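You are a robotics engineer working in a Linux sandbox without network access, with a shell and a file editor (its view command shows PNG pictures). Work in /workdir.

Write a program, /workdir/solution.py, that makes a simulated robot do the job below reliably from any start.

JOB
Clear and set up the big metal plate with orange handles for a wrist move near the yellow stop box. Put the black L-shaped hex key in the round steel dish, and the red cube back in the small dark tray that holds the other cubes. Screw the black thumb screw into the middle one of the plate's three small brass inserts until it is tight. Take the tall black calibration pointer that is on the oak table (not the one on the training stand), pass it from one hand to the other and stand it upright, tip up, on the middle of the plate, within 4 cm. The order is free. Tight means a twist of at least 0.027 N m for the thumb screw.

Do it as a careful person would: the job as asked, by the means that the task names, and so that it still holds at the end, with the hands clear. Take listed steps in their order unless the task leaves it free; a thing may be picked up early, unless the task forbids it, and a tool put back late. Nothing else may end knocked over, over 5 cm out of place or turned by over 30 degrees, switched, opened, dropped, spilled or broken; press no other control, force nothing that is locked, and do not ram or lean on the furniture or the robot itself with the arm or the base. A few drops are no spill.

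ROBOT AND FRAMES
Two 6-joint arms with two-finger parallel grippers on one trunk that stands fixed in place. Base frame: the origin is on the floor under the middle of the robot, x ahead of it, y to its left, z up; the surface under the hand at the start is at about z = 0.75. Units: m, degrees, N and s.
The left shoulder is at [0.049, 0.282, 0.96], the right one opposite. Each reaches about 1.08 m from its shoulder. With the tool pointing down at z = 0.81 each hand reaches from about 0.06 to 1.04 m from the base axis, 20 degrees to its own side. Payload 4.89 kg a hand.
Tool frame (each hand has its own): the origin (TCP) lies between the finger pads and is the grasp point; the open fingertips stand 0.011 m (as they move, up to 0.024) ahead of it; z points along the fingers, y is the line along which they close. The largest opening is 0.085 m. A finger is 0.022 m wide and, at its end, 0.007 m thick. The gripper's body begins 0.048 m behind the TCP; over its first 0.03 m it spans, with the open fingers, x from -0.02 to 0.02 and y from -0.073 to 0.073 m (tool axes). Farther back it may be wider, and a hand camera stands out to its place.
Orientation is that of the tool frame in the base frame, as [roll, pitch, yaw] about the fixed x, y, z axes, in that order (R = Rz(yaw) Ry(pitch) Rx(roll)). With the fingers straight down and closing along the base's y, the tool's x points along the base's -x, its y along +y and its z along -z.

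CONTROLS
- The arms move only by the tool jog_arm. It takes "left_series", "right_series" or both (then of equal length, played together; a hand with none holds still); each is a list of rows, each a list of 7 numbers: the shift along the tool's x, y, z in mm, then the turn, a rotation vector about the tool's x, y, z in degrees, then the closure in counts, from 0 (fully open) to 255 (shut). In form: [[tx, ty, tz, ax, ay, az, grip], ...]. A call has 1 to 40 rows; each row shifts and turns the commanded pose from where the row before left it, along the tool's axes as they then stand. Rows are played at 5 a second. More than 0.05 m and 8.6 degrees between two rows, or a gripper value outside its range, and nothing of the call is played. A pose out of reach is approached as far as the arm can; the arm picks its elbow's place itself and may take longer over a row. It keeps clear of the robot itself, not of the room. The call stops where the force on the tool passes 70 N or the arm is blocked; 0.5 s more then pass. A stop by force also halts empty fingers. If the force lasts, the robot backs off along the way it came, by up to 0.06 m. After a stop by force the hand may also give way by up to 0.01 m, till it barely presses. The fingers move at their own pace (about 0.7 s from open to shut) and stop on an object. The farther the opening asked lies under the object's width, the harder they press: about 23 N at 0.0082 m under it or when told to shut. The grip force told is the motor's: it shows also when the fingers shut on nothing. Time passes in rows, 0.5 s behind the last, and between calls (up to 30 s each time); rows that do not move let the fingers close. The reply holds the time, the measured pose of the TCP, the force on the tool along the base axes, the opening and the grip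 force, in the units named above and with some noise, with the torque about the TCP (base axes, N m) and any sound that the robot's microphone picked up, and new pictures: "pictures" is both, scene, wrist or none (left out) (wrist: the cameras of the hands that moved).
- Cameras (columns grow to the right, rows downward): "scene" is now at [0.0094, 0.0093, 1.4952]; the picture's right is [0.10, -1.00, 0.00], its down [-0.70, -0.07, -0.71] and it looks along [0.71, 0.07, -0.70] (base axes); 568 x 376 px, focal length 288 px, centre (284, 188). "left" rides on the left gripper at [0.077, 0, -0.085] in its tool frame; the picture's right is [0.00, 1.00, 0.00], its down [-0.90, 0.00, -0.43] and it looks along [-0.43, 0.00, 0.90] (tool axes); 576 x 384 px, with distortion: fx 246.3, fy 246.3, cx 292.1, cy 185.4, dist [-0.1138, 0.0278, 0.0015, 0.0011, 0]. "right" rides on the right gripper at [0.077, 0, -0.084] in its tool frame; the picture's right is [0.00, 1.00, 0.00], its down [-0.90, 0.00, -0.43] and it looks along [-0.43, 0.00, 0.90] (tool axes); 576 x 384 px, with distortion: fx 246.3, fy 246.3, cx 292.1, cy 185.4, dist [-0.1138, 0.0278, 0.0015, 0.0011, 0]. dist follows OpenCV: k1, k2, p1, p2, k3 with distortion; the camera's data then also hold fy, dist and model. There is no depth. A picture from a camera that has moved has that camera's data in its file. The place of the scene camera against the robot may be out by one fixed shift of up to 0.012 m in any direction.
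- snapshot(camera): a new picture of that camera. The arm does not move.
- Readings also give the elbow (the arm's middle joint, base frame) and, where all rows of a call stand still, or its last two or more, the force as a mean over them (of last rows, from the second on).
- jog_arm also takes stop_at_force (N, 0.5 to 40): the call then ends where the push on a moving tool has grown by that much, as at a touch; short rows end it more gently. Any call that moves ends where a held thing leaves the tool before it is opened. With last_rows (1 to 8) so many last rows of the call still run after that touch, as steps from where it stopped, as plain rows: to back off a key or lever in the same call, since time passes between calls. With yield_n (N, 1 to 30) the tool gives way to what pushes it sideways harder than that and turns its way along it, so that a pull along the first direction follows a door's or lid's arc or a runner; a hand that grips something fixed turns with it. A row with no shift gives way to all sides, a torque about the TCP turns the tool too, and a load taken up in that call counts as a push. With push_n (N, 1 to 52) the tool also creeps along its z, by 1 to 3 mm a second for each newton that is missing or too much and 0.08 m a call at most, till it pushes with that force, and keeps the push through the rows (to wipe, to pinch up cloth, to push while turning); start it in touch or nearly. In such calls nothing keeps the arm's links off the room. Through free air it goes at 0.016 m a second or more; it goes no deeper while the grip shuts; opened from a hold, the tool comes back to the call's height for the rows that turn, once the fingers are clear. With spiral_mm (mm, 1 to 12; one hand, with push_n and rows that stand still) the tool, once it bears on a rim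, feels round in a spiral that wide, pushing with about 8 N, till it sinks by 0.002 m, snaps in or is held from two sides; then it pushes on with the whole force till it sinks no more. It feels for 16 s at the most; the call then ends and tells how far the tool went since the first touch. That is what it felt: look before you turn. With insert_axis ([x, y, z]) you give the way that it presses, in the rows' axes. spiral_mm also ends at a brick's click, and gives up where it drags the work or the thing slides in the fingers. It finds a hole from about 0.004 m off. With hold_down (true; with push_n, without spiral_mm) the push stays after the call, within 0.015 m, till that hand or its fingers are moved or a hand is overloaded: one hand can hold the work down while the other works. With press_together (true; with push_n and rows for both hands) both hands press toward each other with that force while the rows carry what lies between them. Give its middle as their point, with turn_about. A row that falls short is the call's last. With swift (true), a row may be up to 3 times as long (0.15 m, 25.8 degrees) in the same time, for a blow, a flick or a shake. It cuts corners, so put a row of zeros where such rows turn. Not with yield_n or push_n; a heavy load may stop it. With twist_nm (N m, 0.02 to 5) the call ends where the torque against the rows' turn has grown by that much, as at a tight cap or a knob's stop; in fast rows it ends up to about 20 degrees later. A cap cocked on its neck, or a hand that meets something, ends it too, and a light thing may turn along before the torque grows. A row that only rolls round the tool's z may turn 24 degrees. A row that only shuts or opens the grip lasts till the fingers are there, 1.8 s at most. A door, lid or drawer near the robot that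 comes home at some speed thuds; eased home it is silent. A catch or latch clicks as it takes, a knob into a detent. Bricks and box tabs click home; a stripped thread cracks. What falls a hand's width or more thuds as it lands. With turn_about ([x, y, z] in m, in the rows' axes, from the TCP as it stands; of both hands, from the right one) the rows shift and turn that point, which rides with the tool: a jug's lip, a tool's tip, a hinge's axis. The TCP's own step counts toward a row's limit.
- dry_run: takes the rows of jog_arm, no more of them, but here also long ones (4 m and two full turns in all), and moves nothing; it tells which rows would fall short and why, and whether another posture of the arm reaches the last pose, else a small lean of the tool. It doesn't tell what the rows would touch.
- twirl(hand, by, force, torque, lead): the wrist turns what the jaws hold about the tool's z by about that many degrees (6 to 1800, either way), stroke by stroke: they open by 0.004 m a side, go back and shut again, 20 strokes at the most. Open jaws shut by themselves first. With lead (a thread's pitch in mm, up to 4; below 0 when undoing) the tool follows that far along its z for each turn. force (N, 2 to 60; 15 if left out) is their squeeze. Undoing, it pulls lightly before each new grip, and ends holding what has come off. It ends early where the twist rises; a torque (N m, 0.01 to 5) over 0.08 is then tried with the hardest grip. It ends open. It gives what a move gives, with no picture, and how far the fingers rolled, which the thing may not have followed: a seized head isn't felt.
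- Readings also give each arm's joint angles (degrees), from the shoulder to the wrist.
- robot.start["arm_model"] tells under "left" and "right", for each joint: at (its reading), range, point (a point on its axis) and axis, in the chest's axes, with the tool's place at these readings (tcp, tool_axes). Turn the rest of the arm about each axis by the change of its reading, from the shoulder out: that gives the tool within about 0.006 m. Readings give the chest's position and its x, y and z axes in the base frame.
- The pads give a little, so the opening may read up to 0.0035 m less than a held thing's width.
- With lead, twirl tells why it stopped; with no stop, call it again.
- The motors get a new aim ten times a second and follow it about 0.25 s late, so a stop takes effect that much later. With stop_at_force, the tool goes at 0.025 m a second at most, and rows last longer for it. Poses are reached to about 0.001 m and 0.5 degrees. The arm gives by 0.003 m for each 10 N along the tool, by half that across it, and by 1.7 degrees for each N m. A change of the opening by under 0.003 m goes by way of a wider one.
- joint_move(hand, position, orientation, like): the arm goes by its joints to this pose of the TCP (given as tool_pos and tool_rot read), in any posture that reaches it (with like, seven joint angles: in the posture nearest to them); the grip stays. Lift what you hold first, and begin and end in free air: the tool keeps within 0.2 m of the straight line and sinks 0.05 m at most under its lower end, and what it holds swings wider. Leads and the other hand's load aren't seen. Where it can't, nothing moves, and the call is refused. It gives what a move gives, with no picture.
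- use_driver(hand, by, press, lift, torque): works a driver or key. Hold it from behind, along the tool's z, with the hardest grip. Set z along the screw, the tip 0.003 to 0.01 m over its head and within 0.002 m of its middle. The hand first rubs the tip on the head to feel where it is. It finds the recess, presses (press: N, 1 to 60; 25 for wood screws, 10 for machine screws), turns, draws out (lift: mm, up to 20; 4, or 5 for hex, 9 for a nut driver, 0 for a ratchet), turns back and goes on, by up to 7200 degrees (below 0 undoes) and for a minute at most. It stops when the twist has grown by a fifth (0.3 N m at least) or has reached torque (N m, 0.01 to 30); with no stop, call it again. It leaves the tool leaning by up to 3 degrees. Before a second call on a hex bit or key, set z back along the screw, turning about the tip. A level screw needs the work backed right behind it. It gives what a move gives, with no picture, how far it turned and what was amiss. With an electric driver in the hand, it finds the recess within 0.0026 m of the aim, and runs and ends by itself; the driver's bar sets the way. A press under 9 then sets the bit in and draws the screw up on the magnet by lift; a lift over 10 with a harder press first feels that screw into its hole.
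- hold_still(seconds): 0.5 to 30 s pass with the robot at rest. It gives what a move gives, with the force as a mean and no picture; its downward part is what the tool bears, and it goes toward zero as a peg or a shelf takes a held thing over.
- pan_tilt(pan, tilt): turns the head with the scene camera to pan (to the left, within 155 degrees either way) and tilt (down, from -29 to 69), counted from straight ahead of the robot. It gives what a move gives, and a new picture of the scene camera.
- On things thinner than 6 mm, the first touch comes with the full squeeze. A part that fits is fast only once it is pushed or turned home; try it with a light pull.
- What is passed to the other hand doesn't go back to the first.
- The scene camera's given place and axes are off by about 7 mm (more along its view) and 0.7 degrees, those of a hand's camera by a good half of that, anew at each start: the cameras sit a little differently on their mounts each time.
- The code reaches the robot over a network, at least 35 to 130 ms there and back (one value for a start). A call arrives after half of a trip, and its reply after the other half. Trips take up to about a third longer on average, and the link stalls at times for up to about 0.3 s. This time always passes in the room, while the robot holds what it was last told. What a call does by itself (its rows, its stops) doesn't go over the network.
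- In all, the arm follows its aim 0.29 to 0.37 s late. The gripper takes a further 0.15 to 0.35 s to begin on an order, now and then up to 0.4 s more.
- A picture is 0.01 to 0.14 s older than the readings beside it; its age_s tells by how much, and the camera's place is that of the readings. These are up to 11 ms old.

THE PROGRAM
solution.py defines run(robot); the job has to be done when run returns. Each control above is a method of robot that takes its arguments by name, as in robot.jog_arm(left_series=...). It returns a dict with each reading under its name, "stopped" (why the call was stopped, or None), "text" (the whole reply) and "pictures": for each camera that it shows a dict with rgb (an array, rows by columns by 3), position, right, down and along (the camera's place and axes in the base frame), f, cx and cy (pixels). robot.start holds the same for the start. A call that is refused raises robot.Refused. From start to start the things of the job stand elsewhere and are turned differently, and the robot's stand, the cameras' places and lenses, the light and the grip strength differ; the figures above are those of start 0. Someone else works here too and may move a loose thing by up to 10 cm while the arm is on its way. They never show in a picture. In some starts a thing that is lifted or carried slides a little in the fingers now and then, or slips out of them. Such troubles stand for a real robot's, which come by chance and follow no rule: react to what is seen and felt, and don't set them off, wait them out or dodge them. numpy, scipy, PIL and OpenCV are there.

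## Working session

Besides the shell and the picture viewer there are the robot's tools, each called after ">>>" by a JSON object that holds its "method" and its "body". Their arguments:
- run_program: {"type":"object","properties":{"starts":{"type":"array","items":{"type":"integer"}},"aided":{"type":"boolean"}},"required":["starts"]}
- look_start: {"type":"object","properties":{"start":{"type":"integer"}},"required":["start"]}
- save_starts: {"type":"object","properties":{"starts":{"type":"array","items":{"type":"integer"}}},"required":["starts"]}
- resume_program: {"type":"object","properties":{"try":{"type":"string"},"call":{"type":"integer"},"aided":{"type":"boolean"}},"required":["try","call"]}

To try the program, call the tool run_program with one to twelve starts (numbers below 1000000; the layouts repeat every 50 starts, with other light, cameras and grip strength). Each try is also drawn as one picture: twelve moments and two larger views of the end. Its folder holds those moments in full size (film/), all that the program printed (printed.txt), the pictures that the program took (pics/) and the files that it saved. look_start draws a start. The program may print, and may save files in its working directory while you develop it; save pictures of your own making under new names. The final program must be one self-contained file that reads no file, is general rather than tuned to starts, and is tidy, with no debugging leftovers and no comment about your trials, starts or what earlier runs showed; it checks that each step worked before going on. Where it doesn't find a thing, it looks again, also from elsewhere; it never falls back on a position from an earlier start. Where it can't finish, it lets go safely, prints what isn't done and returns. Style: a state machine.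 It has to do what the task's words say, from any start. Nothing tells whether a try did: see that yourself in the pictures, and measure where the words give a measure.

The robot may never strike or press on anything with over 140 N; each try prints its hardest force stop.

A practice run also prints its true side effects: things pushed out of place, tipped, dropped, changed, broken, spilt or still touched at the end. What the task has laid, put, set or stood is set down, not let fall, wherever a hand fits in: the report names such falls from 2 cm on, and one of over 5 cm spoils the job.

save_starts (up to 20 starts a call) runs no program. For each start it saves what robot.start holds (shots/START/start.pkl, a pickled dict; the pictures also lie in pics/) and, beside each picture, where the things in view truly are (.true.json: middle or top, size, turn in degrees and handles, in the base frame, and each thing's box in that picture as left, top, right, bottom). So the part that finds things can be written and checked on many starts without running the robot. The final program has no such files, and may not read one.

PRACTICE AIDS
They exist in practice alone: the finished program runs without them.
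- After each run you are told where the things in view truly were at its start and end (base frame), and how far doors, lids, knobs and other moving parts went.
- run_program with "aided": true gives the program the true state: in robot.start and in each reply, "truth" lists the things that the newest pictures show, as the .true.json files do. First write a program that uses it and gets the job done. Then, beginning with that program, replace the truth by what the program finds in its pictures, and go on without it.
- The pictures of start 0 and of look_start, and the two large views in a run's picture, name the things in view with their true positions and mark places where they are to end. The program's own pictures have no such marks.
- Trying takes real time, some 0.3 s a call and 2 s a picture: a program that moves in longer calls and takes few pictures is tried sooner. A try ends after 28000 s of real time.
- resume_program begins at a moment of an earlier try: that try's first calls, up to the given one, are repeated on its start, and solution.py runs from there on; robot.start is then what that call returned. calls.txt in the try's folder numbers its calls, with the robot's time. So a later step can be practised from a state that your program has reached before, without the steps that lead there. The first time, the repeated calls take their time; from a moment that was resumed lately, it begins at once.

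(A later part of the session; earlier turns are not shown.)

>>> {"method": "run_program", "body": {"starts": [108,109,110,111,112,113,114,115,116,117,118,119], "aided": true}}

```text
start 108: the program ran to its end; ended at 803 s after 311 calls; force stops 0; side effects: none; picture: runs/019_start108/film.png
truly, at the start (base frame, m): hex key middle [0.82, -0.08, 0.784], turned -90.0 degrees; parts dish top [0.319, -0.256, 0.764], turned 179.0 degrees; red practice cube middle [0.8, 0.09, 0.797], turned -90.0 degrees; cube tray top [0.512, 0.285, 0.752], turned -90.0 degrees; middle threaded brass insert middle [0.679, 0.027, 0.778], turned -90.0 degrees; calibration pointer middle [0.432, -0.038, 0.818], turned 138.0 degrees; fixture plate middle [0.857, 0.09, 0.785], turned -90.0 degrees; yellow box stop release knob middle [0.685, 0.297, 0.874], turned to -0.0 degrees (shut 0.0, open 40.0); yellow stop box middle [0.685, 0.304, 0.823], turned -90.0 degrees; yellow practice cube middle [0.531, 0.323, 0.768], turned -91.0 degrees; black practice cube middle [0.531, 0.285, 0.768], turned -89.0 degrees; blue practice cube middle [0.493, 0.285, 0.768], turned -90.0 degrees; green practice cube middle [0.493, 0.247, 0.768], turned -88.0 degrees; cube tray middle [0.512, 0.285, 0.758], turned -90.0 degrees; memory stick middle [0.841, -0.516, 0.76], turned -155.0 degrees; mouse wheel middle [0.916, -0.439, 0.769], turned to -0.0 degrees (shut 0.0, open 360.0)
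truly, at the end (base frame, m): hex key middle [0.316, -0.255, 0.766], turned -164.0 degrees; parts dish top [0.319, -0.256, 0.764], turned 179.0 degrees; red practice cube middle [0.53, 0.245, 0.768], turned -90.0 degrees; cube tray top [0.512, 0.285, 0.752], turned -90.0 degrees; calibration pointer middle [0.858, 0.091, 0.85], turned 30.0 degrees; fixture plate middle [0.857, 0.09, 0.785], turned -90.0 degrees; turntable power switch middle [0.302, -0.75, 0.823], turned to 0.0 degrees (shut 0.0, open 60.0); turntable mode switch middle [0.302, -0.805, 0.823], turned to 0.0 degrees (shut 0.0, open 60.0); yellow practice cube middle [0.531, 0.323, 0.768], turned -91.0 degrees; blue practice cube middle [0.493, 0.285, 0.768], turned -90.0 degrees; black practice cube middle [0.531, 0.289, 0.768], turned -90.0 degrees; steel parts dish middle [0.319, -0.256, 0.771], turned 179.0 degrees; cube tray middle [0.512, 0.285, 0.758], turned -90.0 degrees; yellow box stop release knob middle [0.685, 0.297, 0.874], turned to -0.0 degrees (shut 0.0, open 40.0); turntable disc middle [0.445, -0.86, 0.822], turned to 0.0 degrees (shut 0.0, open 360.0); green practice cube middle [0.493, 0.247, 0.768], turned -88.0 degrees
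truly, parts that move: yellow box stop release knob turns from 0 (shut) to 40 (open) degrees: -0 at the start, -0 to -0 on the way, -0 at the end; mouse wheel turns from 0 (shut) to 360 (open) degrees: -0 at the start, -0 to -0 on the way, -0 at the end; laptop power key slides from 0 (shut) to 1 (open) mm: -0 at the start, -0 to -0 on the way, -0 at the end; turntable disc turns from 0 (shut) to 360 (open) degrees: 0 at the start, 0 to 0 on the way, 0 at the end; turntable power switch turns from 0 (shut) to 60 (open) degrees: 0 at the start, 0 to 0 on the way, 0 at the end; yellow box stop button slides from 0 (shut) to 5 (open) mm: -0 at the start, -0 to -0 on the way, -0 at the end; turntable mode switch turns from 0 (shut) to 60 (open) degrees: 0 at the start, 0 to 0 on the way, 0 at the end; turntable speed switch turns from 0 (shut) to 60 (open) degrees: 0 at the start, 0 to 0 on the way, 0 at the end
PICK: the red cube slipped out of the left hand
PICK: the red cube slipped out of the left hand
PICK: no room to take the red cube
All done.

start 109: the program ran to its end; ended at 758 s after 257 calls; force stops 0; side effects: none; picture: runs/019_start109/film.png
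truly, at the start (base frame, m): hex key middle [0.87, -0.13, 0.784], turned -90.0 degrees; parts dish top [0.491, -0.212, 0.764], turned 119.0 degrees; red practice cube middle [0.85, 0.04, 0.797], turned -90.0 degrees; cube tray top [0.562, 0.235, 0.752], turned -90.0 degrees; calibration pointer middle [0.295, -0.125, 0.818], turned 21.0 degrees; fixture plate middle [0.907, 0.04, 0.785], turned -90.0 degrees; yellow box stop release knob middle [0.735, 0.247, 0.874], turned to -0.0 degrees (shut 0.0, open 40.0); yellow stop box middle [0.735, 0.254, 0.823], turned -90.0 degrees; black practice cube middle [0.581, 0.235, 0.768], turned -89.0 degrees; green practice cube middle [0.543, 0.197, 0.768], turned -88.0 degrees; blue practice cube middle [0.543, 0.235, 0.768], turned -90.0 degrees; yellow practice cube middle [0.581, 0.273, 0.768], turned -91.0 degrees; cube tray middle [0.562, 0.235, 0.758], turned -90.0 degrees; thumb screw middle [0.45, 0.07, 0.764], turned -90.0 degrees; steel parts dish middle [0.491, -0.212, 0.771], turned 119.0 degrees
truly, at the end (base frame, m): hex key middle [0.489, -0.212, 0.766], turned -111.0 degrees; parts dish top [0.491, -0.212, 0.764], turned 119.0 degrees; red practice cube middle [0.544, 0.276, 0.768], turned -88.0 degrees; cube tray top [0.562, 0.235, 0.752], turned -90.0 degrees; calibration pointer middle [0.909, 0.038, 0.85], turned -88.0 degrees; fixture plate middle [0.907, 0.04, 0.785], turned -90.0 degrees; turntable power switch middle [0.352, -0.8, 0.823], turned to 0.0 degrees (shut 0.0, open 60.0); turntable mode switch middle [0.352, -0.855, 0.823], turned to 0.0 degrees (shut 0.0, open 60.0)
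truly, parts that move: yellow box stop release knob turns from 0 (shut) to 40 (open) degrees: -0 at the start, -0 to -0 on the way, -0 at the end; turntable power switch turns from 0 (shut) to 60 (open) degrees: 0 at the start, 0 to 0 on the way, 0 at the end; turntable mode switch turns from 0 (shut) to 60 (open) degrees: 0 at the start, 0 to 0 on the way, 0 at the end; yellow box stop button slides from 0 (shut) to 5 (open) mm: -0 at the start, -0 to -0 on the way, -0 at the end; mouse wheel turns from 0 (shut) to 360 (open) degrees: -0 at the start, -0 to -0 on the way, -0 at the end
PICK: the hex key is no longer where it was
All done.

start 110: the program ran to its end; ended at 869 s after 302 calls; force stops 0; side effects: none; picture: runs/019_start110/film.png
truly, at the start (base frame, m): hex key middle [0.87, -0.08, 0.784], turned -90.0 degrees; parts dish top [0.355, -0.243, 0.764], turned 105.0 degrees; red practice cube middle [0.85, 0.09, 0.797], turned -90.0 degrees; cube tray top [0.562, 0.285, 0.752], turned -90.0 degrees; calibration pointer middle [0.352, 0.105, 0.818], turned 13.0 degrees; fixture plate middle [0.907, 0.09, 0.785], turned -90.0 degrees; yellow box stop release knob middle [0.735, 0.297, 0.874], turned to -0.0 degrees (shut 0.0, open 40.0); yellow practice cube middle [0.581, 0.323, 0.768], turned -91.0 degrees; blue practice cube middle [0.543, 0.285, 0.768], turned -90.0 degrees; yellow stop box middle [0.735, 0.304, 0.823], turned -90.0 degrees; black practice cube middle [0.581, 0.285, 0.768], turned -89.0 degrees; green practice cube middle [0.543, 0.247, 0.768], turned -88.0 degrees; cube tray middle [0.562, 0.285, 0.758], turned -90.0 degrees; steel parts dish middle [0.355, -0.243, 0.771], turned 105.0 degrees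; thumb screw middle [0.45, 0.12, 0.764], turned -90.0 degrees
truly, at the end (base frame, m): hex key middle [0.356, -0.244, 0.766], turned -75.0 degrees; parts dish top [0.355, -0.243, 0.764], turned 105.0 degrees; red practice cube middle [0.578, 0.245, 0.768], turned -91.0 degrees; cube tray top [0.562, 0.285, 0.752], turned -90.0 degrees; calibration pointer middle [0.909, 0.09, 0.85], turned 141.0 degrees; fixture plate middle [0.907, 0.09, 0.785], turned -90.0 degrees; turntable power switch middle [0.352, -0.75, 0.823], turned to 0.0 degrees (shut 0.0, open 60.0); turntable mode switch middle [0.352, -0.805, 0.823], turned to 0.0 degrees (shut 0.0, open 60.0); steel parts dish middle [0.355, -0.243, 0.771], turned 105.0 degrees; yellow practice cube middle [0.581, 0.323, 0.768], turned -91.0 degrees; blue practice cube middle [0.543, 0.285, 0.768], turned -90.0 degrees; turntable speed switch middle [0.352, -0.86, 0.823], turned to 0.0 degrees (shut 0.0, open 60.0)
truly, parts that move: yellow box stop release knob turns from 0 (shut) to 40 (open) degrees: -0 at the start, -0 to -0 on the way, -0 at the end; turntable power switch turns from 0 (shut) to 60 (open) degrees: 0 at the start, 0 to 0 on the way, 0 at the end; turntable mode switch turns from 0 (shut) to 60 (open) degrees: 0 at the start, 0 to 0 on the way, 0 at the end; turntable speed switch turns from 0 (shut) to 60 (open) degrees: 0 at the start, 0 to 0 on the way, 0 at the end; yellow box stop button slides from 0 (shut) to 5 (open) mm: -0 at the start, -0 to -0 on the way, -0 at the end; mouse wheel turns from 0 (shut) to 360 (open) degrees: -0 at the start, -0 to -0 on the way, -0 at the end
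PLACE: the hex key slipped out of the right hand
All done.

start 111: the program ran to its end; ended at 837 s after 303 calls; force stops 0; side effects: none; picture: runs/019_start111/film.png
truly, at the start (base frame, m): hex key middle [0.82, -0.13, 0.784], turned -90.0 degrees; parts dish top [0.412, -0.461, 0.764], turned 109.0 degrees; red practice cube middle [0.8, 0.04, 0.797], turned -90.0 degrees; cube tray top [0.512, 0.235, 0.752], turned -90.0 degrees; calibration pointer middle [0.468, -0.028, 0.818], turned -18.0 degrees; fixture plate middle [0.857, 0.04, 0.785], turned -90.0 degrees; yellow box stop release knob middle [0.685, 0.247, 0.874], turned to -0.0 degrees (shut 0.0, open 40.0); yellow stop box middle [0.685, 0.254, 0.823], turned -90.0 degrees; black practice cube middle [0.531, 0.235, 0.768], turned -89.0 degrees; green practice cube middle [0.493, 0.197, 0.768], turned -88.0 degrees; blue practice cube middle [0.493, 0.235, 0.768], turned -90.0 degrees; yellow practice cube middle [0.531, 0.273, 0.768], turned -91.0 degrees; cube tray middle [0.512, 0.235, 0.758], turned -90.0 degrees; thumb screw middle [0.4, 0.07, 0.764], turned -90.0 degrees; steel parts dish middle [0.412, -0.461, 0.771], turned 109.0 degrees
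truly, at the end (base frame, m): hex key middle [0.41, -0.462, 0.766], turned -103.0 degrees; parts dish top [0.412, -0.461, 0.764], turned 109.0 degrees; red practice cube middle [0.494, 0.274, 0.768], turned -88.0 degrees; cube tray top [0.512, 0.235, 0.752], turned -90.0 degrees; middle threaded brass insert middle [0.679, -0.023, 0.778], turned -90.0 degrees; calibration pointer middle [0.856, 0.04, 0.85], turned 130.0 degrees; fixture plate middle [0.857, 0.04, 0.785], turned -90.0 degrees; steel parts dish middle [0.412, -0.461, 0.771], turned 109.0 degrees; turntable power switch middle [0.302, -0.8, 0.823], turned to 0.0 degrees (shut 0.0, open 60.0); turntable mode switch middle [0.302, -0.855, 0.823], turned to 0.0 degrees (shut 0.0, open 60.0); yellow practice cube middle [0.531, 0.273, 0.768], turned -91.0 degrees
truly, parts that move: yellow box stop release knob turns from 0 (shut) to 40 (open) degrees: -0 at the start, -0 to -0 on the way, -0 at the end; yellow box stop button slides from 0 (shut) to 5 (open) mm: -0 at the start, -0 to -0 on the way, -0 at the end; turntable disc turns from 0 (shut) to 360 (open) degrees: 0 at the start, 0 to 0 on the way, 0 at the end; turntable power switch turns from 0 (shut) to 60 (open) degrees: 0 at the start, 0 to 0 on the way, 0 at the end; turntable mode switch turns from 0 (shut) to 60 (open) degrees: 0 at the start, 0 to 0 on the way, 0 at the end
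PLACE: the pointer slipped out of the left hand
All done.

start 112: the program ran to its end; ended at 757 s after 260 calls; force stops 0; side effects: none; picture: runs/019_start112/film.png
truly, at the start (base frame, m): hex key middle [0.92, -0.13, 0.784], turned -90.0 degrees; parts dish top [0.48, -0.365, 0.764], turned 31.0 degrees; red practice cube middle [0.9, 0.04, 0.797], turned -90.0 degrees; cube tray top [0.612, 0.235, 0.752], turned -90.0 degrees; calibration pointer middle [0.445, 0.009, 0.818], turned -69.0 degrees; fixture plate middle [0.957, 0.04, 0.785], turned -90.0 degrees; yellow box stop release knob middle [0.785, 0.246, 0.874], turned to -0.0 degrees (shut 0.0, open 40.0); steel parts dish middle [0.48, -0.365, 0.771], turned 31.0 degrees; yellow stop box middle [0.785, 0.254, 0.823], turned -90.0 degrees; yellow practice cube middle [0.631, 0.273, 0.768], turned -91.0 degrees; black practice cube middle [0.631, 0.235, 0.768], turned -89.0 degrees; blue practice cube middle [0.593, 0.235, 0.768], turned -90.0 degrees; green practice cube middle [0.593, 0.197, 0.768], turned -88.0 degrees; cube tray middle [0.612, 0.235, 0.758], turned -90.0 degrees; thumb screw middle [0.5, 0.07, 0.764], turned -90.0 degrees
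truly, at the end (base frame, m): hex key middle [0.479, -0.367, 0.766], turned -113.0 degrees; parts dish top [0.48, -0.365, 0.764], turned 31.0 degrees; red practice cube middle [0.593, 0.275, 0.768], turned -90.0 degrees; cube tray top [0.612, 0.235, 0.752], turned -90.0 degrees; middle threaded brass insert middle [0.779, -0.023, 0.778], turned -90.0 degrees; calibration pointer middle [0.954, 0.044, 0.85], turned 30.0 degrees; fixture plate middle [0.957, 0.04, 0.785], turned -90.0 degrees; steel parts dish middle [0.48, -0.365, 0.771], turned 31.0 degrees; turntable power switch middle [0.402, -0.8, 0.823], turned to 0.0 degrees (shut 0.0, open 60.0); turntable mode switch middle [0.402, -0.855, 0.823], turned to 0.0 degrees (shut 0.0, open 60.0)
truly, parts that move: yellow box stop release knob turns from 0 (shut) to 40 (open) degrees: -0 at the start, -0 to -0 on the way, -0 at the end; turntable power switch turns from 0 (shut) to 60 (open) degrees: 0 at the start, 0 to 0 on the way, 0 at the end; yellow box stop button slides from 0 (shut) to 5 (open) mm: -0 at the start, -0 to -0 on the way, -0 at the end; mouse wheel turns from 0 (shut) to 360 (open) degrees: -0 at the start, -0 to -0 on the way, -0 at the end; turntable mode switch turns from 0 (shut) to 60 (open) degrees: 0 at the start, 0 to 0 on the way, 0 at the end
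All done.

start 113: the program ran to its end; ended at 771 s after 270 calls; force stops 0; side effects: none; picture: runs/019_start113/film.png
truly, at the start (base frame, m): hex key middle [0.87, -0.08, 0.784], turned -90.0 degrees; parts dish top [0.488, -0.272, 0.764], turned 148.0 degrees; red practice cube middle [0.85, 0.09, 0.797], turned -90.0 degrees; cube tray top [0.562, 0.285, 0.752], turned -90.0 degrees; calibration pointer middle [0.416, 0.05, 0.818], turned -23.0 degrees; fixture plate middle [0.907, 0.09, 0.785], turned -90.0 degrees; yellow box stop release knob middle [0.735, 0.297, 0.874], turned to -0.0 degrees (shut 0.0, open 40.0); green practice cube middle [0.543, 0.247, 0.768], turned -88.0 degrees; black practice cube middle [0.581, 0.285, 0.768], turned -89.0 degrees; blue practice cube middle [0.543, 0.285, 0.768], turned -90.0 degrees; yellow stop box middle [0.735, 0.304, 0.823], turned -90.0 degrees; yellow practice cube middle [0.581, 0.323, 0.768], turned -91.0 degrees; cube tray middle [0.562, 0.285, 0.758], turned -90.0 degrees; thumb screw middle [0.45, 0.12, 0.764], turned -90.0 degrees; steel parts dish middle [0.488, -0.272, 0.771], turned 148.0 degrees
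truly, at the end (base frame, m): hex key middle [0.487, -0.274, 0.766], turned -109.0 degrees; parts dish top [0.488, -0.272, 0.764], turned 148.0 degrees; red practice cube middle [0.577, 0.245, 0.768], turned -90.0 degrees; cube tray top [0.562, 0.285, 0.752], turned -90.0 degrees; calibration pointer middle [0.907, 0.089, 0.85], turned 81.0 degrees; fixture plate middle [0.907, 0.09, 0.785], turned -90.0 degrees; turntable power switch middle [0.352, -0.75, 0.823], turned to 0.0 degrees (shut 0.0, open 60.0); turntable mode switch middle [0.352, -0.805, 0.823], turned to 0.0 degrees (shut 0.0, open 60.0); yellow practice cube middle [0.581, 0.323, 0.768], turned -91.0 degrees; blue practice cube middle [0.543, 0.285, 0.768], turned -90.0 degrees; steel parts dish middle [0.488, -0.272, 0.771], turned 148.0 degrees; turntable speed switch middle [0.352, -0.86, 0.823], turned to 0.0 degrees (shut 0.0, open 60.0); black practice cube middle [0.581, 0.29, 0.768], turned -89.0 degrees
truly, parts that move: yellow box stop release knob turns from 0 (shut) to 40 (open) degrees: -0 at the start, -0 to -0 on the way, -0 at the end; turntable mode switch turns from 0 (shut) to 60 (open) degrees: 0 at the start, 0 to 0 on the way, 0 at the end; yellow box stop button slides from 0 (shut) to 5 (open) mm: -0 at the start, -0 to -0 on the way, -0 at the end; turntable power switch turns from 0 (shut) to 60 (open) degrees: 0 at the start, 0 to 0 on the way, 0 at the end; turntable speed switch turns from 0 (shut) to 60 (open) degrees: 0 at the start, 0 to 0 on the way, 0 at the end
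PICK: no room to take the red cube
All done.

start 114: the program ran to its end; ended at 856 s after 302 calls; force stops 0; side effects: none; picture: runs/019_start114/film.png
truly, at the start (base frame, m): hex key middle [0.87, -0.08, 0.784], turned -90.0 degrees; parts dish top [0.37, -0.184, 0.764], turned -38.0 degrees; red practice cube middle [0.85, 0.09, 0.797], turned -90.0 degrees; cube tray top [0.562, 0.285, 0.752], turned -90.0 degrees; calibration pointer middle [0.372, 0.085, 0.818], turned 55.0 degrees; fixture plate middle [0.907, 0.09, 0.785], turned -90.0 degrees; yellow box stop release knob middle [0.735, 0.297, 0.874], turned to -0.0 degrees (shut 0.0, open 40.0); yellow stop box middle [0.735, 0.304, 0.823], turned -90.0 degrees; yellow practice cube middle [0.581, 0.323, 0.768], turned -91.0 degrees; black practice cube middle [0.581, 0.285, 0.768], turned -89.0 degrees; blue practice cube middle [0.543, 0.285, 0.768], turned -90.0 degrees; cube tray middle [0.562, 0.285, 0.758], turned -90.0 degrees; green practice cube middle [0.543, 0.247, 0.768], turned -88.0 degrees; steel parts dish middle [0.37, -0.184, 0.771], turned -38.0 degrees; thumb screw middle [0.45, 0.12, 0.764], turned -90.0 degrees
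truly, at the end (base frame, m): hex key middle [0.369, -0.186, 0.766], turned -106.0 degrees; parts dish top [0.37, -0.184, 0.764], turned -38.0 degrees; red practice cube middle [0.579, 0.246, 0.768], turned -89.0 degrees; cube tray top [0.562, 0.285, 0.752], turned -90.0 degrees; calibration pointer middle [0.904, 0.09, 0.85], turned 171.0 degrees; fixture plate middle [0.907, 0.09, 0.785], turned -90.0 degrees; turntable power switch middle [0.352, -0.75, 0.823], turned to 0.0 degrees (shut 0.0, open 60.0); turntable mode switch middle [0.352, -0.805, 0.823], turned to 0.0 degrees (shut 0.0, open 60.0); yellow practice cube middle [0.581, 0.323, 0.768], turned -91.0 degrees; blue practice cube middle [0.543, 0.285, 0.768], turned -90.0 degrees; turntable speed switch middle [0.352, -0.86, 0.823], turned to 0.0 degrees (shut 0.0, open 60.0)
truly, parts that move: yellow box stop release knob turns from 0 (shut) to 40 (open) degrees: -0 at the start, -0 to -0 on the way, -0 at the end; turntable power switch turns from 0 (shut) to 60 (open) degrees: 0 at the start, 0 to 0 on the way, 0 at the end; yellow box stop button slides from 0 (shut) to 5 (open) mm: -0 at the start, -0 to -0 on the way, -0 at the end; mouse wheel turns from 0 (shut) to 360 (open) degrees: -0 at the start, -0 to -0 on the way, -0 at the end; laptop enter key slides from 0 (shut) to 1 (open) mm: -0 at the start, -0 to -0 on the way, -0 at the end; turntable mode switch turns from 0 (shut) to 60 (open) degrees: 0 at the start, 0 to 0 on the way, 0 at the end; turntable speed switch turns from 0 (shut) to 60 (open) degrees: 0 at the start, 0 to 0 on the way, 0 at the end
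All done.

start 115: the program ran to its end; ended at 754 s after 256 calls; force stops 0; side effects: none; picture: runs/019_start115/film.png
truly, at the start (base frame, m): hex key middle [0.87, -0.18, 0.784], turned -90.0 degrees; parts dish top [0.342, -0.33, 0.764], turned 152.0 degrees; red practice cube middle [0.85, -0.01, 0.797], turned -90.0 degrees; cube tray top [0.562, 0.185, 0.752], turned -90.0 degrees; calibration pointer middle [0.351, -0.157, 0.818], turned 119.0 degrees; fixture plate middle [0.907, -0.01, 0.785], turned -90.0 degrees; yellow box stop release knob middle [0.735, 0.197, 0.874], turned to -0.0 degrees (shut 0.0, open 40.0); green practice cube middle [0.543, 0.147, 0.768], turned -88.0 degrees; blue practice cube middle [0.543, 0.185, 0.768], turned -90.0 degrees; black practice cube middle [0.581, 0.185, 0.768], turned -89.0 degrees; yellow stop box middle [0.735, 0.204, 0.823], turned -90.0 degrees; yellow practice cube middle [0.581, 0.223, 0.768], turned -91.0 degrees; steel parts dish middle [0.342, -0.33, 0.771], turned 152.0 degrees; cube tray middle [0.562, 0.185, 0.758], turned -90.0 degrees; thumb screw middle [0.45, 0.02, 0.764], turned -90.0 degrees
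truly, at the end (base frame, m): hex key middle [0.343, -0.329, 0.766], turned 163.0 degrees; parts dish top [0.342, -0.33, 0.764], turned 152.0 degrees; red practice cube middle [0.579, 0.145, 0.768], turned -91.0 degrees; cube tray top [0.562, 0.185, 0.752], turned -90.0 degrees; calibration pointer middle [0.907, -0.011, 0.85], turned 0.0 degrees; fixture plate middle [0.907, -0.01, 0.785], turned -90.0 degrees; steel parts dish middle [0.342, -0.33, 0.771], turned 152.0 degrees; turntable power switch middle [0.352, -0.85, 0.823], turned to 0.0 degrees (shut 0.0, open 60.0)
truly, parts that move: yellow box stop release knob turns from 0 (shut) to 40 (open) degrees: -0 at the start, -0 to -0 on the way, -0 at the end; turntable power switch turns from 0 (shut) to 60 (open) degrees: 0 at the start, 0 to 0 on the way, 0 at the end; yellow box stop button slides from 0 (shut) to 5 (open) mm: -0 at the start, -0 to -0 on the way, -0 at the end; mouse wheel turns from 0 (shut) to 360 (open) degrees: -0 at the start, -0 to -0 on the way, -0 at the end
All done.

start 116: the program ran to its end; ended at 1098 s after 454 calls; force stops 0; side effects: none; picture: runs/019_start116/film.png
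truly, at the start (base frame, m): hex key middle [0.92, -0.18, 0.784], turned -90.0 degrees; parts dish top [0.522, -0.473, 0.764], turned 12.0 degrees; red practice cube middle [0.9, -0.01, 0.797], turned -90.0 degrees; cube tray top [0.612, 0.185, 0.752], turned -90.0 degrees; calibration pointer middle [0.404, -0.011, 0.818], turned -129.0 degrees; fixture plate middle [0.957, -0.01, 0.785], turned -90.0 degrees; steel parts dish middle [0.522, -0.473, 0.771], turned 12.0 degrees; yellow box stop release knob middle [0.785, 0.196, 0.874], turned to -0.0 degrees (shut 0.0, open 40.0); blue practice cube middle [0.593, 0.185, 0.768], turned -90.0 degrees; yellow practice cube middle [0.631, 0.223, 0.768], turned -91.0 degrees; green practice cube middle [0.593, 0.147, 0.768], turned -88.0 degrees; black practice cube middle [0.631, 0.185, 0.768], turned -89.0 degrees; cube tray middle [0.612, 0.185, 0.758], turned -90.0 degrees; yellow stop box middle [0.785, 0.204, 0.823], turned -90.0 degrees; thumb screw middle [0.5, 0.02, 0.764], turned -90.0 degrees
truly, at the end (base frame, m): hex key middle [0.52, -0.474, 0.766], turned -140.0 degrees; parts dish top [0.522, -0.473, 0.764], turned 12.0 degrees; red practice cube middle [0.628, 0.144, 0.768], turned 0.0 degrees; cube tray top [0.612, 0.185, 0.752], turned -90.0 degrees; calibration pointer middle [0.955, -0.012, 0.85], turned -49.0 degrees; fixture plate middle [0.957, -0.01, 0.785], turned -90.0 degrees; steel parts dish middle [0.522, -0.473, 0.771], turned 12.0 degrees; turntable power switch middle [0.402, -0.85, 0.823], turned to 0.0 degrees (shut 0.0, open 60.0)
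truly, parts that move: yellow box stop release knob turns from 0 (shut) to 40 (open) degrees: -0 at the start, -0 to -0 on the way, -0 at the end; yellow box stop button slides from 0 (shut) to 5 (open) mm: -0 at the start, -0 to -0 on the way, -0 at the end; mouse wheel turns from 0 (shut) to 360 (open) degrees: -0 at the start, -0 to -0 on the way, -0 at the end; turntable mode switch turns from 0 (shut) to 60 (open) degrees: 0 at the start, 0 to 0 on the way, 0 at the end; turntable power switch turns from 0 (shut) to 60 (open) degrees: 0 at the start, 0 to 0 on the way, 0 at the end
PICK: the hex key is no longer where it was
PLACE: the red cube slipped out of the right hand
PICK: no room to take the red cube
PICK: no room to take the red cube
PICK: the pointer is no longer where it was
PICK: the pointer is no longer where it was
PICK: the thumb screw slipped out of the right hand
PICK: no room to take the red cube
PICK: no room to take the red cube
PICK: no room to take the red cube
PICK: no room to take the red cube
PICK: the red cube is no longer where it was
PICK: no room to take the red cube
PICK: no room to take the red cube
Not done: red cube.

start 117: the program ran to its end; ended at 1037 s after 409 calls; force stops 0; side effects: hex key was dropped, not set down; hex key was let fall 7 cm into its place; picture: runs/019_start117/film.png
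truly, at the start (base frame, m): hex key middle [0.87, -0.13, 0.784], turned -90.0 degrees; parts dish top [0.358, -0.059, 0.764], turned -28.0 degrees; red practice cube middle [0.85, 0.04, 0.797], turned -90.0 degrees; cube tray top [0.562, 0.235, 0.752], turned -90.0 degrees; middle threaded brass insert middle [0.729, -0.023, 0.778], turned -90.0 degrees; calibration pointer middle [0.432, 0.157, 0.818], turned 78.0 degrees; fixture plate middle [0.907, 0.04, 0.785], turned -90.0 degrees; yellow box stop release knob middle [0.735, 0.247, 0.874], turned to -0.0 degrees (shut 0.0, open 40.0); yellow stop box middle [0.735, 0.254, 0.823], turned -90.0 degrees; yellow practice cube middle [0.581, 0.273, 0.768], turned -91.0 degrees; black practice cube middle [0.581, 0.235, 0.768], turned -89.0 degrees; blue practice cube middle [0.543, 0.235, 0.768], turned -90.0 degrees; cube tray middle [0.562, 0.235, 0.758], turned -90.0 degrees; green practice cube middle [0.543, 0.197, 0.768], turned -88.0 degrees
truly, at the end (base frame, m): hex key middle [0.361, -0.061, 0.766], turned -70.0 degrees; parts dish top [0.358, -0.059, 0.764], turned -28.0 degrees; red practice cube middle [0.544, 0.273, 0.768], turned -90.0 degrees; cube tray top [0.562, 0.235, 0.752], turned -90.0 degrees; calibration pointer middle [0.906, 0.037, 0.85], turned 36.0 degrees; fixture plate middle [0.907, 0.04, 0.785], turned -90.0 degrees; turntable power switch middle [0.352, -0.8, 0.823], turned to 0.0 degrees (shut 0.0, open 60.0); turntable mode switch middle [0.352, -0.855, 0.823], turned to 0.0 degrees (shut 0.0, open 60.0)
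truly, parts that move: yellow box stop release knob turns from 0 (shut) to 40 (open) degrees: -0 at the start, -0 to -0 on the way, -0 at the end; turntable power switch turns from 0 (shut) to 60 (open) degrees: 0 at the start, 0 to 0 on the way, 0 at the end; yellow box stop button slides from 0 (shut) to 5 (open) mm: -0 at the start, -0 to -0 on the way, -0 at the end; mouse wheel turns from 0 (shut) to 360 (open) degrees: -0 at the start, -0 to -0 on the way, -0 at the end; turntable mode switch turns from 0 (shut) to 60 (open) degrees: 0 at the start, 0 to 0 on the way, 0 at the end
PLACE: the hex key slipped out of the right hand
PLACE: the red cube slipped out of the left hand
PICK: no room to take the red cube
PICK: no room to take the red cube
PLACE: the pointer slipped out of the right hand
All done.

start 118: the program ran to its end; ended at 770 s after 273 calls; force stops 0; side effects: none; picture: runs/019_start118/film.png
truly, at the start (base frame, m): hex key middle [0.92, -0.13, 0.784], turned -90.0 degrees; parts dish top [0.514, -0.338, 0.764], turned 178.0 degrees; red practice cube middle [0.9, 0.04, 0.797], turned -90.0 degrees; cube tray top [0.612, 0.235, 0.752], turned -90.0 degrees; calibration pointer middle [0.337, 0.014, 0.818], turned -96.0 degrees; fixture plate middle [0.957, 0.04, 0.785], turned -90.0 degrees; steel parts dish middle [0.514, -0.338, 0.771], turned 178.0 degrees; yellow box stop release knob middle [0.785, 0.246, 0.874], turned to -0.0 degrees (shut 0.0, open 40.0); green practice cube middle [0.593, 0.197, 0.768], turned -88.0 degrees; blue practice cube middle [0.593, 0.235, 0.768], turned -90.0 degrees; thumb screw middle [0.5, 0.07, 0.764], turned -90.0 degrees; black practice cube middle [0.631, 0.235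, 0.768], turned -89.0 degrees; yellow practice cube middle [0.631, 0.273, 0.768], turned -91.0 degrees; cube tray middle [0.612, 0.235, 0.758], turned -90.0 degrees; yellow stop box middle [0.785, 0.254, 0.823], turned -90.0 degrees
truly, at the end (base frame, m): hex key middle [0.513, -0.337, 0.766], turned -99.0 degrees; parts dish top [0.514, -0.338, 0.764], turned 178.0 degrees; red practice cube middle [0.629, 0.196, 0.768], turned -92.0 degrees; cube tray top [0.612, 0.235, 0.752], turned -90.0 degrees; middle threaded brass insert middle [0.779, -0.023, 0.778], turned -90.0 degrees; calibration pointer middle [0.959, 0.04, 0.85], turned -1.0 degrees; fixture plate middle [0.957, 0.04, 0.785], turned -90.0 degrees; turntable power switch middle [0.402, -0.8, 0.823], turned to 0.0 degrees (shut 0.0, open 60.0); steel parts dish middle [0.514, -0.338, 0.771], turned 178.0 degrees; turntable mode switch middle [0.402, -0.855, 0.823], turned to 0.0 degrees (shut 0.0, open 60.0)
truly, parts that move: yellow box stop release knob turns from 0 (shut) to 40 (open) degrees: -0 at the start, -0 to -0 on the way, -0 at the end; turntable power switch turns from 0 (shut) to 60 (open) degrees: 0 at the start, 0 to 0 on the way, 0 at the end; yellow box stop button slides from 0 (shut) to 5 (open) mm: -0 at the start, -0 to -0 on the way, -0 at the end; mouse wheel turns from 0 (shut) to 360 (open) degrees: -0 at the start, -0 to -0 on the way, -0 at the end; turntable mode switch turns from 0 (shut) to 60 (open) degrees: 0 at the start, 0 to 0 on the way, 0 at the end
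All done.

start 119: the program ran to its end; ended at 1189 s after 498 calls; force stops 0; side effects: none; picture: runs/019_start119/film.png
truly, at the start (base frame, m): hex key middle [0.92, -0.13, 0.784], turned -90.0 degrees; parts dish top [0.511, -0.373, 0.764], turned 118.0 degrees; red practice cube middle [0.9, 0.04, 0.797], turned -90.0 degrees; cube tray top [0.612, 0.235, 0.752], turned -90.0 degrees; calibration pointer middle [0.41, -0.193, 0.818], turned 31.0 degrees; fixture plate middle [0.957, 0.04, 0.785], turned -90.0 degrees; yellow box stop release knob middle [0.785, 0.246, 0.874], turned to -0.0 degrees (shut 0.0, open 40.0); green practice cube middle [0.593, 0.197, 0.768], turned -88.0 degrees; blue practice cube middle [0.593, 0.235, 0.768], turned -90.0 degrees; black practice cube middle [0.631, 0.235, 0.768], turned -89.0 degrees; yellow practice cube middle [0.631, 0.273, 0.768], turned -91.0 degrees; cube tray middle [0.612, 0.235, 0.758], turned -90.0 degrees; thumb screw middle [0.5, 0.07, 0.764], turned -90.0 degrees; yellow stop box middle [0.785, 0.254, 0.823], turned -90.0 degrees; steel parts dish middle [0.511, -0.373, 0.771], turned 118.0 degrees
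truly, at the end (base frame, m): hex key middle [0.508, -0.374, 0.766], turned -77.0 degrees; parts dish top [0.511, -0.373, 0.764], turned 118.0 degrees; red practice cube middle [0.629, 0.196, 0.768], turned -89.0 degrees; cube tray top [0.612, 0.235, 0.752], turned -90.0 degrees; calibration pointer middle [0.959, 0.034, 0.85], turned -59.0 degrees; fixture plate middle [0.957, 0.04, 0.785], turned -90.0 degrees; steel parts dish middle [0.511, -0.373, 0.771], turned 118.0 degrees; turntable power switch middle [0.402, -0.8, 0.823], turned to 0.0 degrees (shut 0.0, open 60.0); turntable mode switch middle [0.402, -0.855, 0.823], turned to 0.0 degrees (shut 0.0, open 60.0)
truly, parts that move: yellow box stop release knob turns from 0 (shut) to 40 (open) degrees: -0 at the start, -0 to -0 on the way, -0 at the end; yellow box stop button slides from 0 (shut) to 5 (open) mm: -0 at the start, -0 to -0 on the way, -0 at the end; turntable power switch turns from 0 (shut) to 60 (open) degrees: 0 at the start, 0 to 0 on the way, 0 at the end; mouse wheel turns from 0 (shut) to 360 (open) degrees: -0 at the start, -0 to -0 on the way, -0 at the end; turntable mode switch turns from 0 (shut) to 60 (open) degrees: 0 at the start, 0 to 0 on the way, 0 at the end
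PICK: the hex key slipped out of the right hand
PICK: the red cube is no longer where it was
SET_ASIDE: the red cube slipped out of the left hand
SEAT: the thumb screw found no ground
SEAT: the thumb screw found no ground
SEAT: the thumb screw found no ground
SEAT: the thumb screw found no ground
RECOVER: the thumb screw slipped out of the left hand
SEAT: the thumb screw slipped out of the left hand
PICK: the thumb screw slipped out of the left hand
All done.
```

```bash
cd /workdir; cat dev/lg.sh; grep -n "STATE\|SETBACK\|ERROR" runs/019_start117/log.txt | cut -c1-140 | head -70
```

```text
#!/bin/bash
# lg.sh run t0 t1 [all]
f=$(ls /workdir/runs/$1*/log.txt | head -1); [ -f /workdir/runs/$1/log.txt ] && f=/workdir/runs/$1/log.txt
if [ -n "$4" ]; then awk -v a=$2 -v b=$3 '$1>=a && $1<=b' $f | sed 's/jog_arm //; s/  */ /g; s/stop_at_force/saf/' | cut -c1-${W:-170}
else awk -v a=$2 -v b=$3 '$1>=a && $1<=b' $f | grep -v -E "jog_arm|STATE CHOOSE|slots|pan_tilt" | sed 's/  */ /g' | cut -c1-${W:-150}; fi
1:    0.0 STATE SURVEY plate
6:    7.4 STATE CALIBRATE plate
33:   81.5 STATE MAP plate
94:  175.8 STATE CHOOSE hex key
95:  175.8 STATE FIND hex key
102:  186.0 STATE PICK hex key
122:  214.1 STATE PLACE hex key
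126:  225.4 SETBACK place the hex key slipped out of the right hand
127:  225.4 STATE RECOVER hex key
128:  225.4 STATE FIND hex key
135:  231.2 STATE PICK hex key
155:  257.0 STATE PLACE hex key
173:  279.9 STATE FIND hex key
180:  285.7 STATE CHOOSE hex key
181:  285.7 STATE FIND red cube
194:  302.6 STATE PICK red cube
215:  335.1 STATE PLACE red cube
219:  342.1 SETBACK place the red cube slipped out of the left hand
220:  342.1 STATE RECOVER red cube
221:  342.1 STATE FIND red cube
232:  355.6 STATE PICK red cube
250:  379.9 STATE PLACE red cube
268:  405.6 STATE FIND red cube
281:  418.2 STATE PICK red cube
282:  418.2 SETBACK pick no room to take the red cube
283:  418.2 STATE RECOVER red cube
284:  418.2 STATE FIND red cube
297:  430.7 STATE PICK red cube
298:  430.7 SETBACK pick no room to take the red cube
299:  430.7 STATE RECOVER red cube
300:  430.7 STATE FIND red cube
311:  440.2 STATE CHOOSE red cube
312:  440.2 STATE FIND pointer
316:  444.8 STATE PICK pointer
337:  472.5 STATE HAND_OVER pointer
357:  505.3 STATE PLACE pointer
361:  516.3 SETBACK place the pointer slipped out of the right hand
362:  516.3 STATE RECOVER pointer
363:  516.3 STATE FIND pointer
376:  537.0 STATE PICK pointer
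394:  565.2 STATE SET_ASIDE pointer
405:  586.0 STATE FIND pointer
409:  589.4 STATE PICK pointer
430:  617.4 STATE PLACE pointer
440:  638.2 STATE FIND pointer
444:  641.5 STATE CHOOSE pointer
445:  641.5 STATE FIND thumb screw
454:  653.1 STATE PICK thumb screw
477:  685.4 STATE SEAT thumb screw
497:  717.0 STATE TIGHTEN thumb screw
550: 1004.4 STATE CHOOSE thumb screw
551: 1004.4 STATE FIND hex key
558: 1011.5 STATE CHOOSE hex key
559: 1011.5 STATE FIND pointer
563: 1017.1 STATE CHOOSE pointer
564: 1017.1 STATE FIND red cube
577: 1031.2 STATE CHOOSE red cube
578: 1031.2 STATE FINISH red cube
```

```bash
cd /workdir && W=200 dev/lg.sh 019_start117 205 290 all; cat runs/019_start117/printed.txt | head -20; ls runs/019_start117
```

```text
 205.4 r 1 [ 0.854 -0.1387 0.8062 89.7 -0. ] w 0.0061 F [-0.5, -0.4, -0.4] 
 211.1 r 1 [ 0.854 -0.1387 0.8063 89.7 -0. ] w 0.0061 F [0.6, -0.1, 0.7] 
 212.7 r 4 [ 0.8532 -0.138 0.8216 89.7 -0. ] w 0.0061 F [0.3, 0.3, -0.3] 
 214.1 r 3 [ 0.8532 -0.137 0.8605 89.7 -0. ] w 0.0061 F [-0.2, 0.3, -0.5] 
 214.1 STATE PLACE hex key
 221.5 r 25 [ 0.3589 -0.0614 0.8754 80.499 0.3 ] w 0.0 F [-0.9, 0.5, 0.0] STOP stopped in row 23 (right hand): the held thing left the tool; the commanded pose is now the measured one 
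 222.9 r 1 [ 0.3595 -0.0608 0.8755 80.499 0.3 ] w 0.0201 F [-0.2, -0.4, 0.0] 
 225.4 hold_still r 0 {'seconds': 2} [ 0.3595 -0.0608 0.8755 80.499 0.3 ] w 0.0201 F [0.5, -0.2, -0.2] 
 225.4 SETBACK place the hex key slipped out of the right hand
 225.4 STATE RECOVER hex key
 225.4 STATE FIND hex key
 227.5 r 6 [ 0.3547 -0.015 0.9628 -264.5 -0.1 ] w 0.0852 F [0.1, 0.5, 0.3] 
 228.4 r 1 [ 0.3548 -0.015 0.9629 -264.5 -0. ] w 0.0852 F [-0.2, 0.4, -1.2] pic#36 
 228.4 spot dish OK 0.97 at [ 0.3581 -0.0596 0.7501] yaw -8 upright err [ 0.1 -0.6 -20.9] pic#36 cpu 0.0
 230.2 r 4 [ 0.3789 -0.0092 0.9569 -266. -0. ] w 0.0852 F [0.2, 0.5, -0.3] 
 231.2 r 1 [ 0.3788 -0.0093 0.9569 -266. -0. ] w 0.0852 F [0.1, -0.2, 0.4] pic#37 
 231.2 spot hex key OK 0.95 at [ 0.372 -0.0489 0.7666] yaw -56 flipped err [-0. -0.9 0.6] pic#37 cpu 1.1
 231.2 STATE PICK hex key
 235.2 r 9 [ 0.3748 -0.0275 0.8966 -235.6416 -12.0001] w 0.022 F [0.3, 0.2, 0.3] 
 236.2 r 1 [ 0.3748 -0.0275 0.8967 -235.6208 -12. ] w 0.022 F [-0.4, 0.5, 0.0] pic#38 
 236.2 track hex key OK 0.93 at [ 0.3716 -0.048 0.7666] yaw -56 flipped err [-0.4 -0. 0.6] pic#38 cpu 0.0
 237.8 r 4 [ 0.3853 -0.0379 0.8345 -235.6208 -12. ] w 0.022 F [0.3, 0.0, -0.4] 
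 238.9 r 2 [ 0.3823 -0.038 0.8344 -235.6208 -12. ] w 0.022 F [0.0, -0.2, 0.0] 
 240.1 r 2 [ 0.382 -0.0379 0.8336 -235.6208 -12. ] w 0.022 F [0.5, 0.4, -0.3] 
 241.3 r 2 [ 0.3831 -0.0379 0.8335 -235.6208 -12. ] w 0.022 F [-0.7, 1.1, 0.1] 
 242.2 r 1 [ 0.3831 -0.0379 0.8335 -235.6208 -12. ] w 0.022 F [0.0, 0.3, -0.7] pic#39 
 242.2 track hex key OK 0.95 at [ 0.3713 -0.0479 0.7666] yaw -56 flipped err [-0.7 0.1 0.6] pic#39 cpu 0.0
 245.3 r 11 {'saf': 3} [ 0.3872 -0.0449 0.7947 -235.6208 -12. ] w 0.022 F [0.0, 0.3, -0.1] 
 246.2 r 1 [ 0.3871 -0.0448 0.7948 -235.6208 -12. ] w 0.022 F [-0.7, 0.4, 0.1] pic#40 
 246.2 track hex key OK 0.85 at [ 0.3711 -0.0475 0.7666] yaw -56 flipped err [-0.9 0.5 0.6] pic#40 cpu 0.0
 247.9 r 8 {'saf': 3} [ 0.388 -0.0449 0.7897 -235.6208 -12. ] w 0.022 F [-0.8, 0.2, 1.3] STOP stopped in row 5 (right hand): the force on the tool changed by as much as was asked; the commanded pose n
 249.1 r 2 [ 0.388 -0.0449 0.7897 -235.7208 -12. ] w 0.022 F [0.2, -0.8, 3.3] 
 250.7 r 1 [ 0.3876 -0.0452 0.7898 -235.6 -11.9 ] w 0.0071 F [-1.7, 0.9, 6.5] 
 252.7 r 1 [ 0.3876 -0.0451 0.7898 -235.6 -11.8 ] w 0.0058 F [-0.8, -0.2, 5.2] 
 254.1 r 1 [ 0.3877 -0.0451 0.7898 -235.6 -11.8 ] w 0.0058 F [-1.1, -0.5, 5.7] 
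 255.6 r 4 [ 0.3875 -0.0452 0.8033 -235.6 -11.8 ] w 0.0058 F [-1.0, 0.2, -0.7] 
 257.0 r 3 [ 0.3883 -0.0444 0.8449 -235.6 -11.8 ] w 0.0058 F [0.1, 0.1, 0.0] 
 257.0 STATE PLACE hex key
 259.7 r 7 [ 0.3774 -0.0607 0.8455 -239.8792 -12. ] w 0.0058 F [0.0, 0.2, -0.3] 
 260.6 r 1 [ 0.3775 -0.0607 0.8456 -239.8792 -12. ] w 0.0058 F [-0.5, -0.3, 0.2] pic#41 
 260.6 track dish OK 0.91 at [ 0.3578 -0.059 0.7501] yaw -12 upright err [ -0.2 0. -20.9] pic#41 cpu 0.0
 261.8 r 2 [ 0.3769 -0.0612 0.8457 -244.0792 -12. ] w 0.0058 F [0.1, 0.4, 0.1] 
 263.0 r 2 [ 0.3769 -0.0599 0.8448 -244.0792 -12. ] w 0.0058 F [0.4, -0.5, -0.4] 
 266.6 r 14 {'saf': 3} [ 0.3758 -0.059 0.8068 -244.0792 -12. ] w 0.0058 F [-0.8, -0.1, -0.8] 
 267.5 r 1 [ 0.3758 -0.059 0.8069 -244.0792 -12. ] w 0.0058 F [0.1, 0.7, -0.4] pic#42 
 267.5 track dish OK 0.82 at [ 0.3574 -0.0591 0.7501] yaw -18 upright err [ -0.6 -0.1 -20.9] pic#42 cpu 0.0
 268.8 r 2 [ 0.3748 -0.0609 0.8066 -250.4792 -12. ] w 0.0058 F [0.7, -0.5, -0.6] 
 269.9 r 2 [ 0.3748 -0.0608 0.8066 -250.3792 -12. ] w 0.0058 F [-0.4, -0.2, -0.6] 
 271.1 r 2 [ 0.3754 -0.0626 0.8077 -250.3792 -12. ] w 0.0058 F [-0.3, 0.3, -0.7] 
 272.3 r 2 [ 0.3756 -0.0617 0.8086 -250.3792 -12. ] w 0.0058 F [0.1, 0.0, -0.5] 
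 275.4 r 15 {'saf': 3} [ 0.377 -0.0618 0.7899 -250.3792 -12. ] w 0.0058 F [-0.2, 0.3, 0.2] STOP stopped in row 12 (right hand): the force on the tool changed by as much as was asked; the commanded pos
 275.4 lower -> 0.0001431234717202967
 276.7 r 1 [ 0.3769 -0.0618 0.79 -250.3792 -12. ] w 0.0201 F [0.9, 0.0, -0.2] 
 278.3 r 4 [ 0.3748 -0.0549 0.8197 -250.4584 -12.0001] w 0.0201 F [-0.3, 0.2, 0.0] 
 279.9 r 4 [ 0.371 -0.0417 0.8996 -250.3792 -12. ] w 0.0201 F [0.4, 0.1, -0.5] 
 279.9 STATE FIND hex key
 282.1 r 7 [ 0.3528 -0.0142 0.962 -264.6 0.1 ] w 0.085 F [0.1, 0.6, -0.4] 
 283.1 r 1 [ 0.3528 -0.0141 0.962 -264.5 0.1 ] w 0.085 F [0.1, 0.4, 0.3] pic#43 
 283.1 spot dish OK 0.98 at [ 0.3583 -0.0597 0.7501] yaw -5 upright err [ 0.3 -0.7 -20.9] pic#43 cpu 0.0
 284.7 r 4 [ 0.3788 -0.0438 0.9564 -268.5 0.1 ] w 0.085 F [0.6, -0.1, -0.7] 
 285.7 r 1 [ 0.3788 -0.0438 0.9564 -268.5 0.1 ] w 0.085 F [0.1, -0.6, -0.6] pic#44 
 285.7 spot hex key OK 0.96 at [ 0.3612 -0.0614 0.7666] yaw -70 flipped err [ 0.2 -0.4 0.6] pic#44 cpu 0.7
 285.7 STATE CHOOSE hex key
 285.7 STATE FIND red cube
PLACE: the hex key slipped out of the right hand
PLACE: the red cube slipped out of the left hand
PICK: no room to take the red cube
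PICK: no room to take the red cube
PLACE: the pointer slipped out of the right hand
All done.
calls.txt
film
film.png
log.pkl
log.txt
pics
printed.txt
solution.py
```

```bash
cd /workdir && for d in runs/01[3-9]_*; do [ -f $d/log.txt ] && awk -v d=$d '/left the tool|INDUCED/ {ev=1; line=$0} ev && /spot[0-9]* (hex key|red cube|pointer) OK/ {print substr(d,6), $0; ev=0}' $d/log.txt | sed 's/  */ /g; s/pic#.*//' | cut -c1-130; done | grep -E "0\.76[5-9]|0\.77|0\.782" | head -60
```

```text
013_start10 196.4 spot hex key OK 0.97 at [ 0.3575 -0.26 0.7664] yaw 0 flipped err [0.5 0. 0.4] cpu 1.0
013_start10 433.9 spot pointer OK 0.96 at [0.4693 0.255 0.7667] yaw -231 lying err [ 0.3 0. -0.3] cpu 0.6
013_start6 477.9 spot hex key OK 0.97 at [ 0.401 -0.3484 0.7664] yaw -75 upright err [-0. -0.4 0.4] cpu 0.9
013_start8 586.5 spot hex key OK 0.96 at [ 0.317 -0.2557 0.7665] yaw -184 upright err [-1. 0.3 0.5] cpu 0.9
014_start10 174.8 spot hex key OK 0.97 at [ 0.3527 -0.2432 0.7667] yaw -121 upright err [-0.3 -0.2 0.7] 
014_start10 278.8 spot red cube OK 0.82 at [0.5773 0.1859 0.7652] yaw 89 upright err [ 0.3 -0.1 0.2] 
014_start10 593.5 spot hex key OK 0.97 at [ 0.3528 -0.2419 0.7667] yaw -118 upright err [-0.2 0.1 0.7] 
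014_start8 596.5 spot hex key OK 0.98 at [ 0.3185 -0.2538 0.7663] yaw -120 flipped err [ 0.5 -0.8 0.3] 
014_start9 173.4 spot hex key OK 0.97 at [ 0.4888 -0.2132 0.7663] yaw -74 upright err [-0.2 -0.2 0.3] 
015_start6 234.3 spot hex key OK 0.88 at [ 0.4065 -0.3166 0.7665] yaw -114 upright err [ -1.5 3.4 -14.5] 
015_start6 804.7 spot hex key OK 0.95 at [ 0.4024 -0.3463 0.7665] yaw -134 upright err [-0.6 0.7 0.5] 
016_start50 172.7 spot hex key OK 0.91 at [ 0.4964 -0.0175 0.7662] yaw -60 upright err [ 0.4 3.5 -15.8] 
016_start50 224.8 spot hex key OK 0.52 at [ 0.5888 -0.0243 0.7662] yaw -67 upright err [ 10.8 3.7 -14.8] 
016_start51 173.7 spot hex key OK 0.97 at [ 0.4609 -0.1151 0.7661] yaw -233 flipped err [-0.1 -0.1 0.1] 
016_start51 219.3 spot hex key OK 0.94 at [ 0.4352 -0.1375 0.7661] yaw -263 flipped err [-2.8 -1.5 -9.9] 
016_start51 385.6 spot red cube OK 0.86 at [0.5835 0.2061 0.7676] yaw -269 upright err [ 0.5 1.1 -0.4] 
016_start52 176.2 spot hex key OK 0.58 at [ 0.5936 -0.3443 0.7663] yaw -93 upright err [ 8.6 18.7 -2.7] 
016_start54 196.4 spot hex key OK 0.56 at [ 0.3055 -0.4127 0.7665] yaw -26 upright err [ 1.5 2.3 -14.5] 
016_start54 356.2 spot red cube OK 0.71 at [0.5267 0.1545 0.768 ] yaw 35 upright err [-1.3 5.5 -6. ] 
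016_start54 440.6 spot red cube OK 0.92 at [0.5776 0.1017 0.765 ] yaw 61 upright err [ 0.6 -0.3 -0. ] 
016_start55 176.1 spot hex key OK 0.89 at [ 0.3451 -0.0887 0.7661] yaw -10 upright err [ -1.9 3.3 -15.9] 
017_start50 226.0 spot hex key OK 0.94 at [ 0.49 -0.0166 0.7663] yaw -43 upright err [ -2. 0.4 -15.7] 
017_start50 754.5 spot hex key OK 0.97 at [ 0.5074 -0.0466 0.7663] yaw 156 upright err [0.4 0.4 0.3] 
017_start52 181.7 spot hex key OK 0.60 at [ 0.5786 -0.3459 0.7661] yaw -109 flipped err [-4.4 16.1 -3.9] 
017_start52 448.0 spot red cube OK 0.87 at [0.5928 0.3254 0.7794] yaw 90 upright PROPPED err [-1.2 1.4 11.4] 
017_start53 173.7 spot hex key OK 0.43 at [ 0.4632 -0.2207 0.7661] yaw -122 upright err [ -1.8 -16.7 14.1] 
017_start53 747.0 spot red cube OK 0.91 at [0.5493 0.2662 0.7676] yaw 87 upright err [ 0.3 0.2 -0.4] 
017_start56 167.4 spot hex key OK 0.96 at [ 0.4308 -0.3378 0.7667] yaw -89 upright err [-0.2 -0.8 0.7] 
017_start56 212.8 spot hex key OK 0.66 at [ 0.3786 -0.3645 0.7654] yaw -112 upright PROPPED err [20.6 3.5 -3.6] 
017_start56 424.3 spot red cube OK 0.78 at [0.5328 0.3556 0.7761] yaw 41 upright PROPPED err [-0.2 -5.4 11.1] 
017_start57 555.5 spot red cube OK 0.92 at [0.6291 0.2123 0.7651] yaw 84 upright err [ 1.1 -0.7 0.1] 
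017_start57 599.0 spot red cube OK 0.64 at [0.4433 0.1999 0.7651] yaw 12 upright err [-2.7 -1.1 0.1] 
018_start60 216.9 spot pointer OK 0.75 at [0.3741 0.1232 0.7666] yaw -104 lying err [ 0.1 -0.8 -0.4] 
018_start61 199.4 spot pointer OK 0.75 at [0.6247 0.0164 0.7665] yaw 12 lying err [ -6.3 -3.6 -30.5] 
018_start61 565.3 spot pointer OK 0.87 at [0.5165 0.0816 0.7665] yaw 89 lying err [-0.5 0.6 -0.5] 
018_start61 617.6 spot pointer OK 0.98 at [0.5377 0.0896 0.7665] yaw 84 lying err [ 0.7 -0.4 -0.5] 
018_start62 176.0 spot pointer OK 0.55 at [0.2319 0.3881 0.7668] yaw -142 lying err [-684.1 371.1 749.8] 
018_start64 414.6 spot pointer OK 0.85 at [0.5436 0.0274 0.7669] yaw -176 lying err [-1.4 -0.6 -0.1] 
019_start116 970.8 spot red cube OK 0.88 at [0.6267 0.1433 0.7789] yaw -0 upright PROPPED err [-1.3 -0.7 10.9] 
019_start117 231.2 spot hex key OK 0.95 at [ 0.372 -0.0489 0.7666] yaw -56 flipped err [-0. -0.9 0.6] 
019_start119 1171.6 spot hex key OK 0.94 at [ 0.5086 -0.3735 0.7663] yaw -77 upright err [0.6 0.5 0.3] 
```

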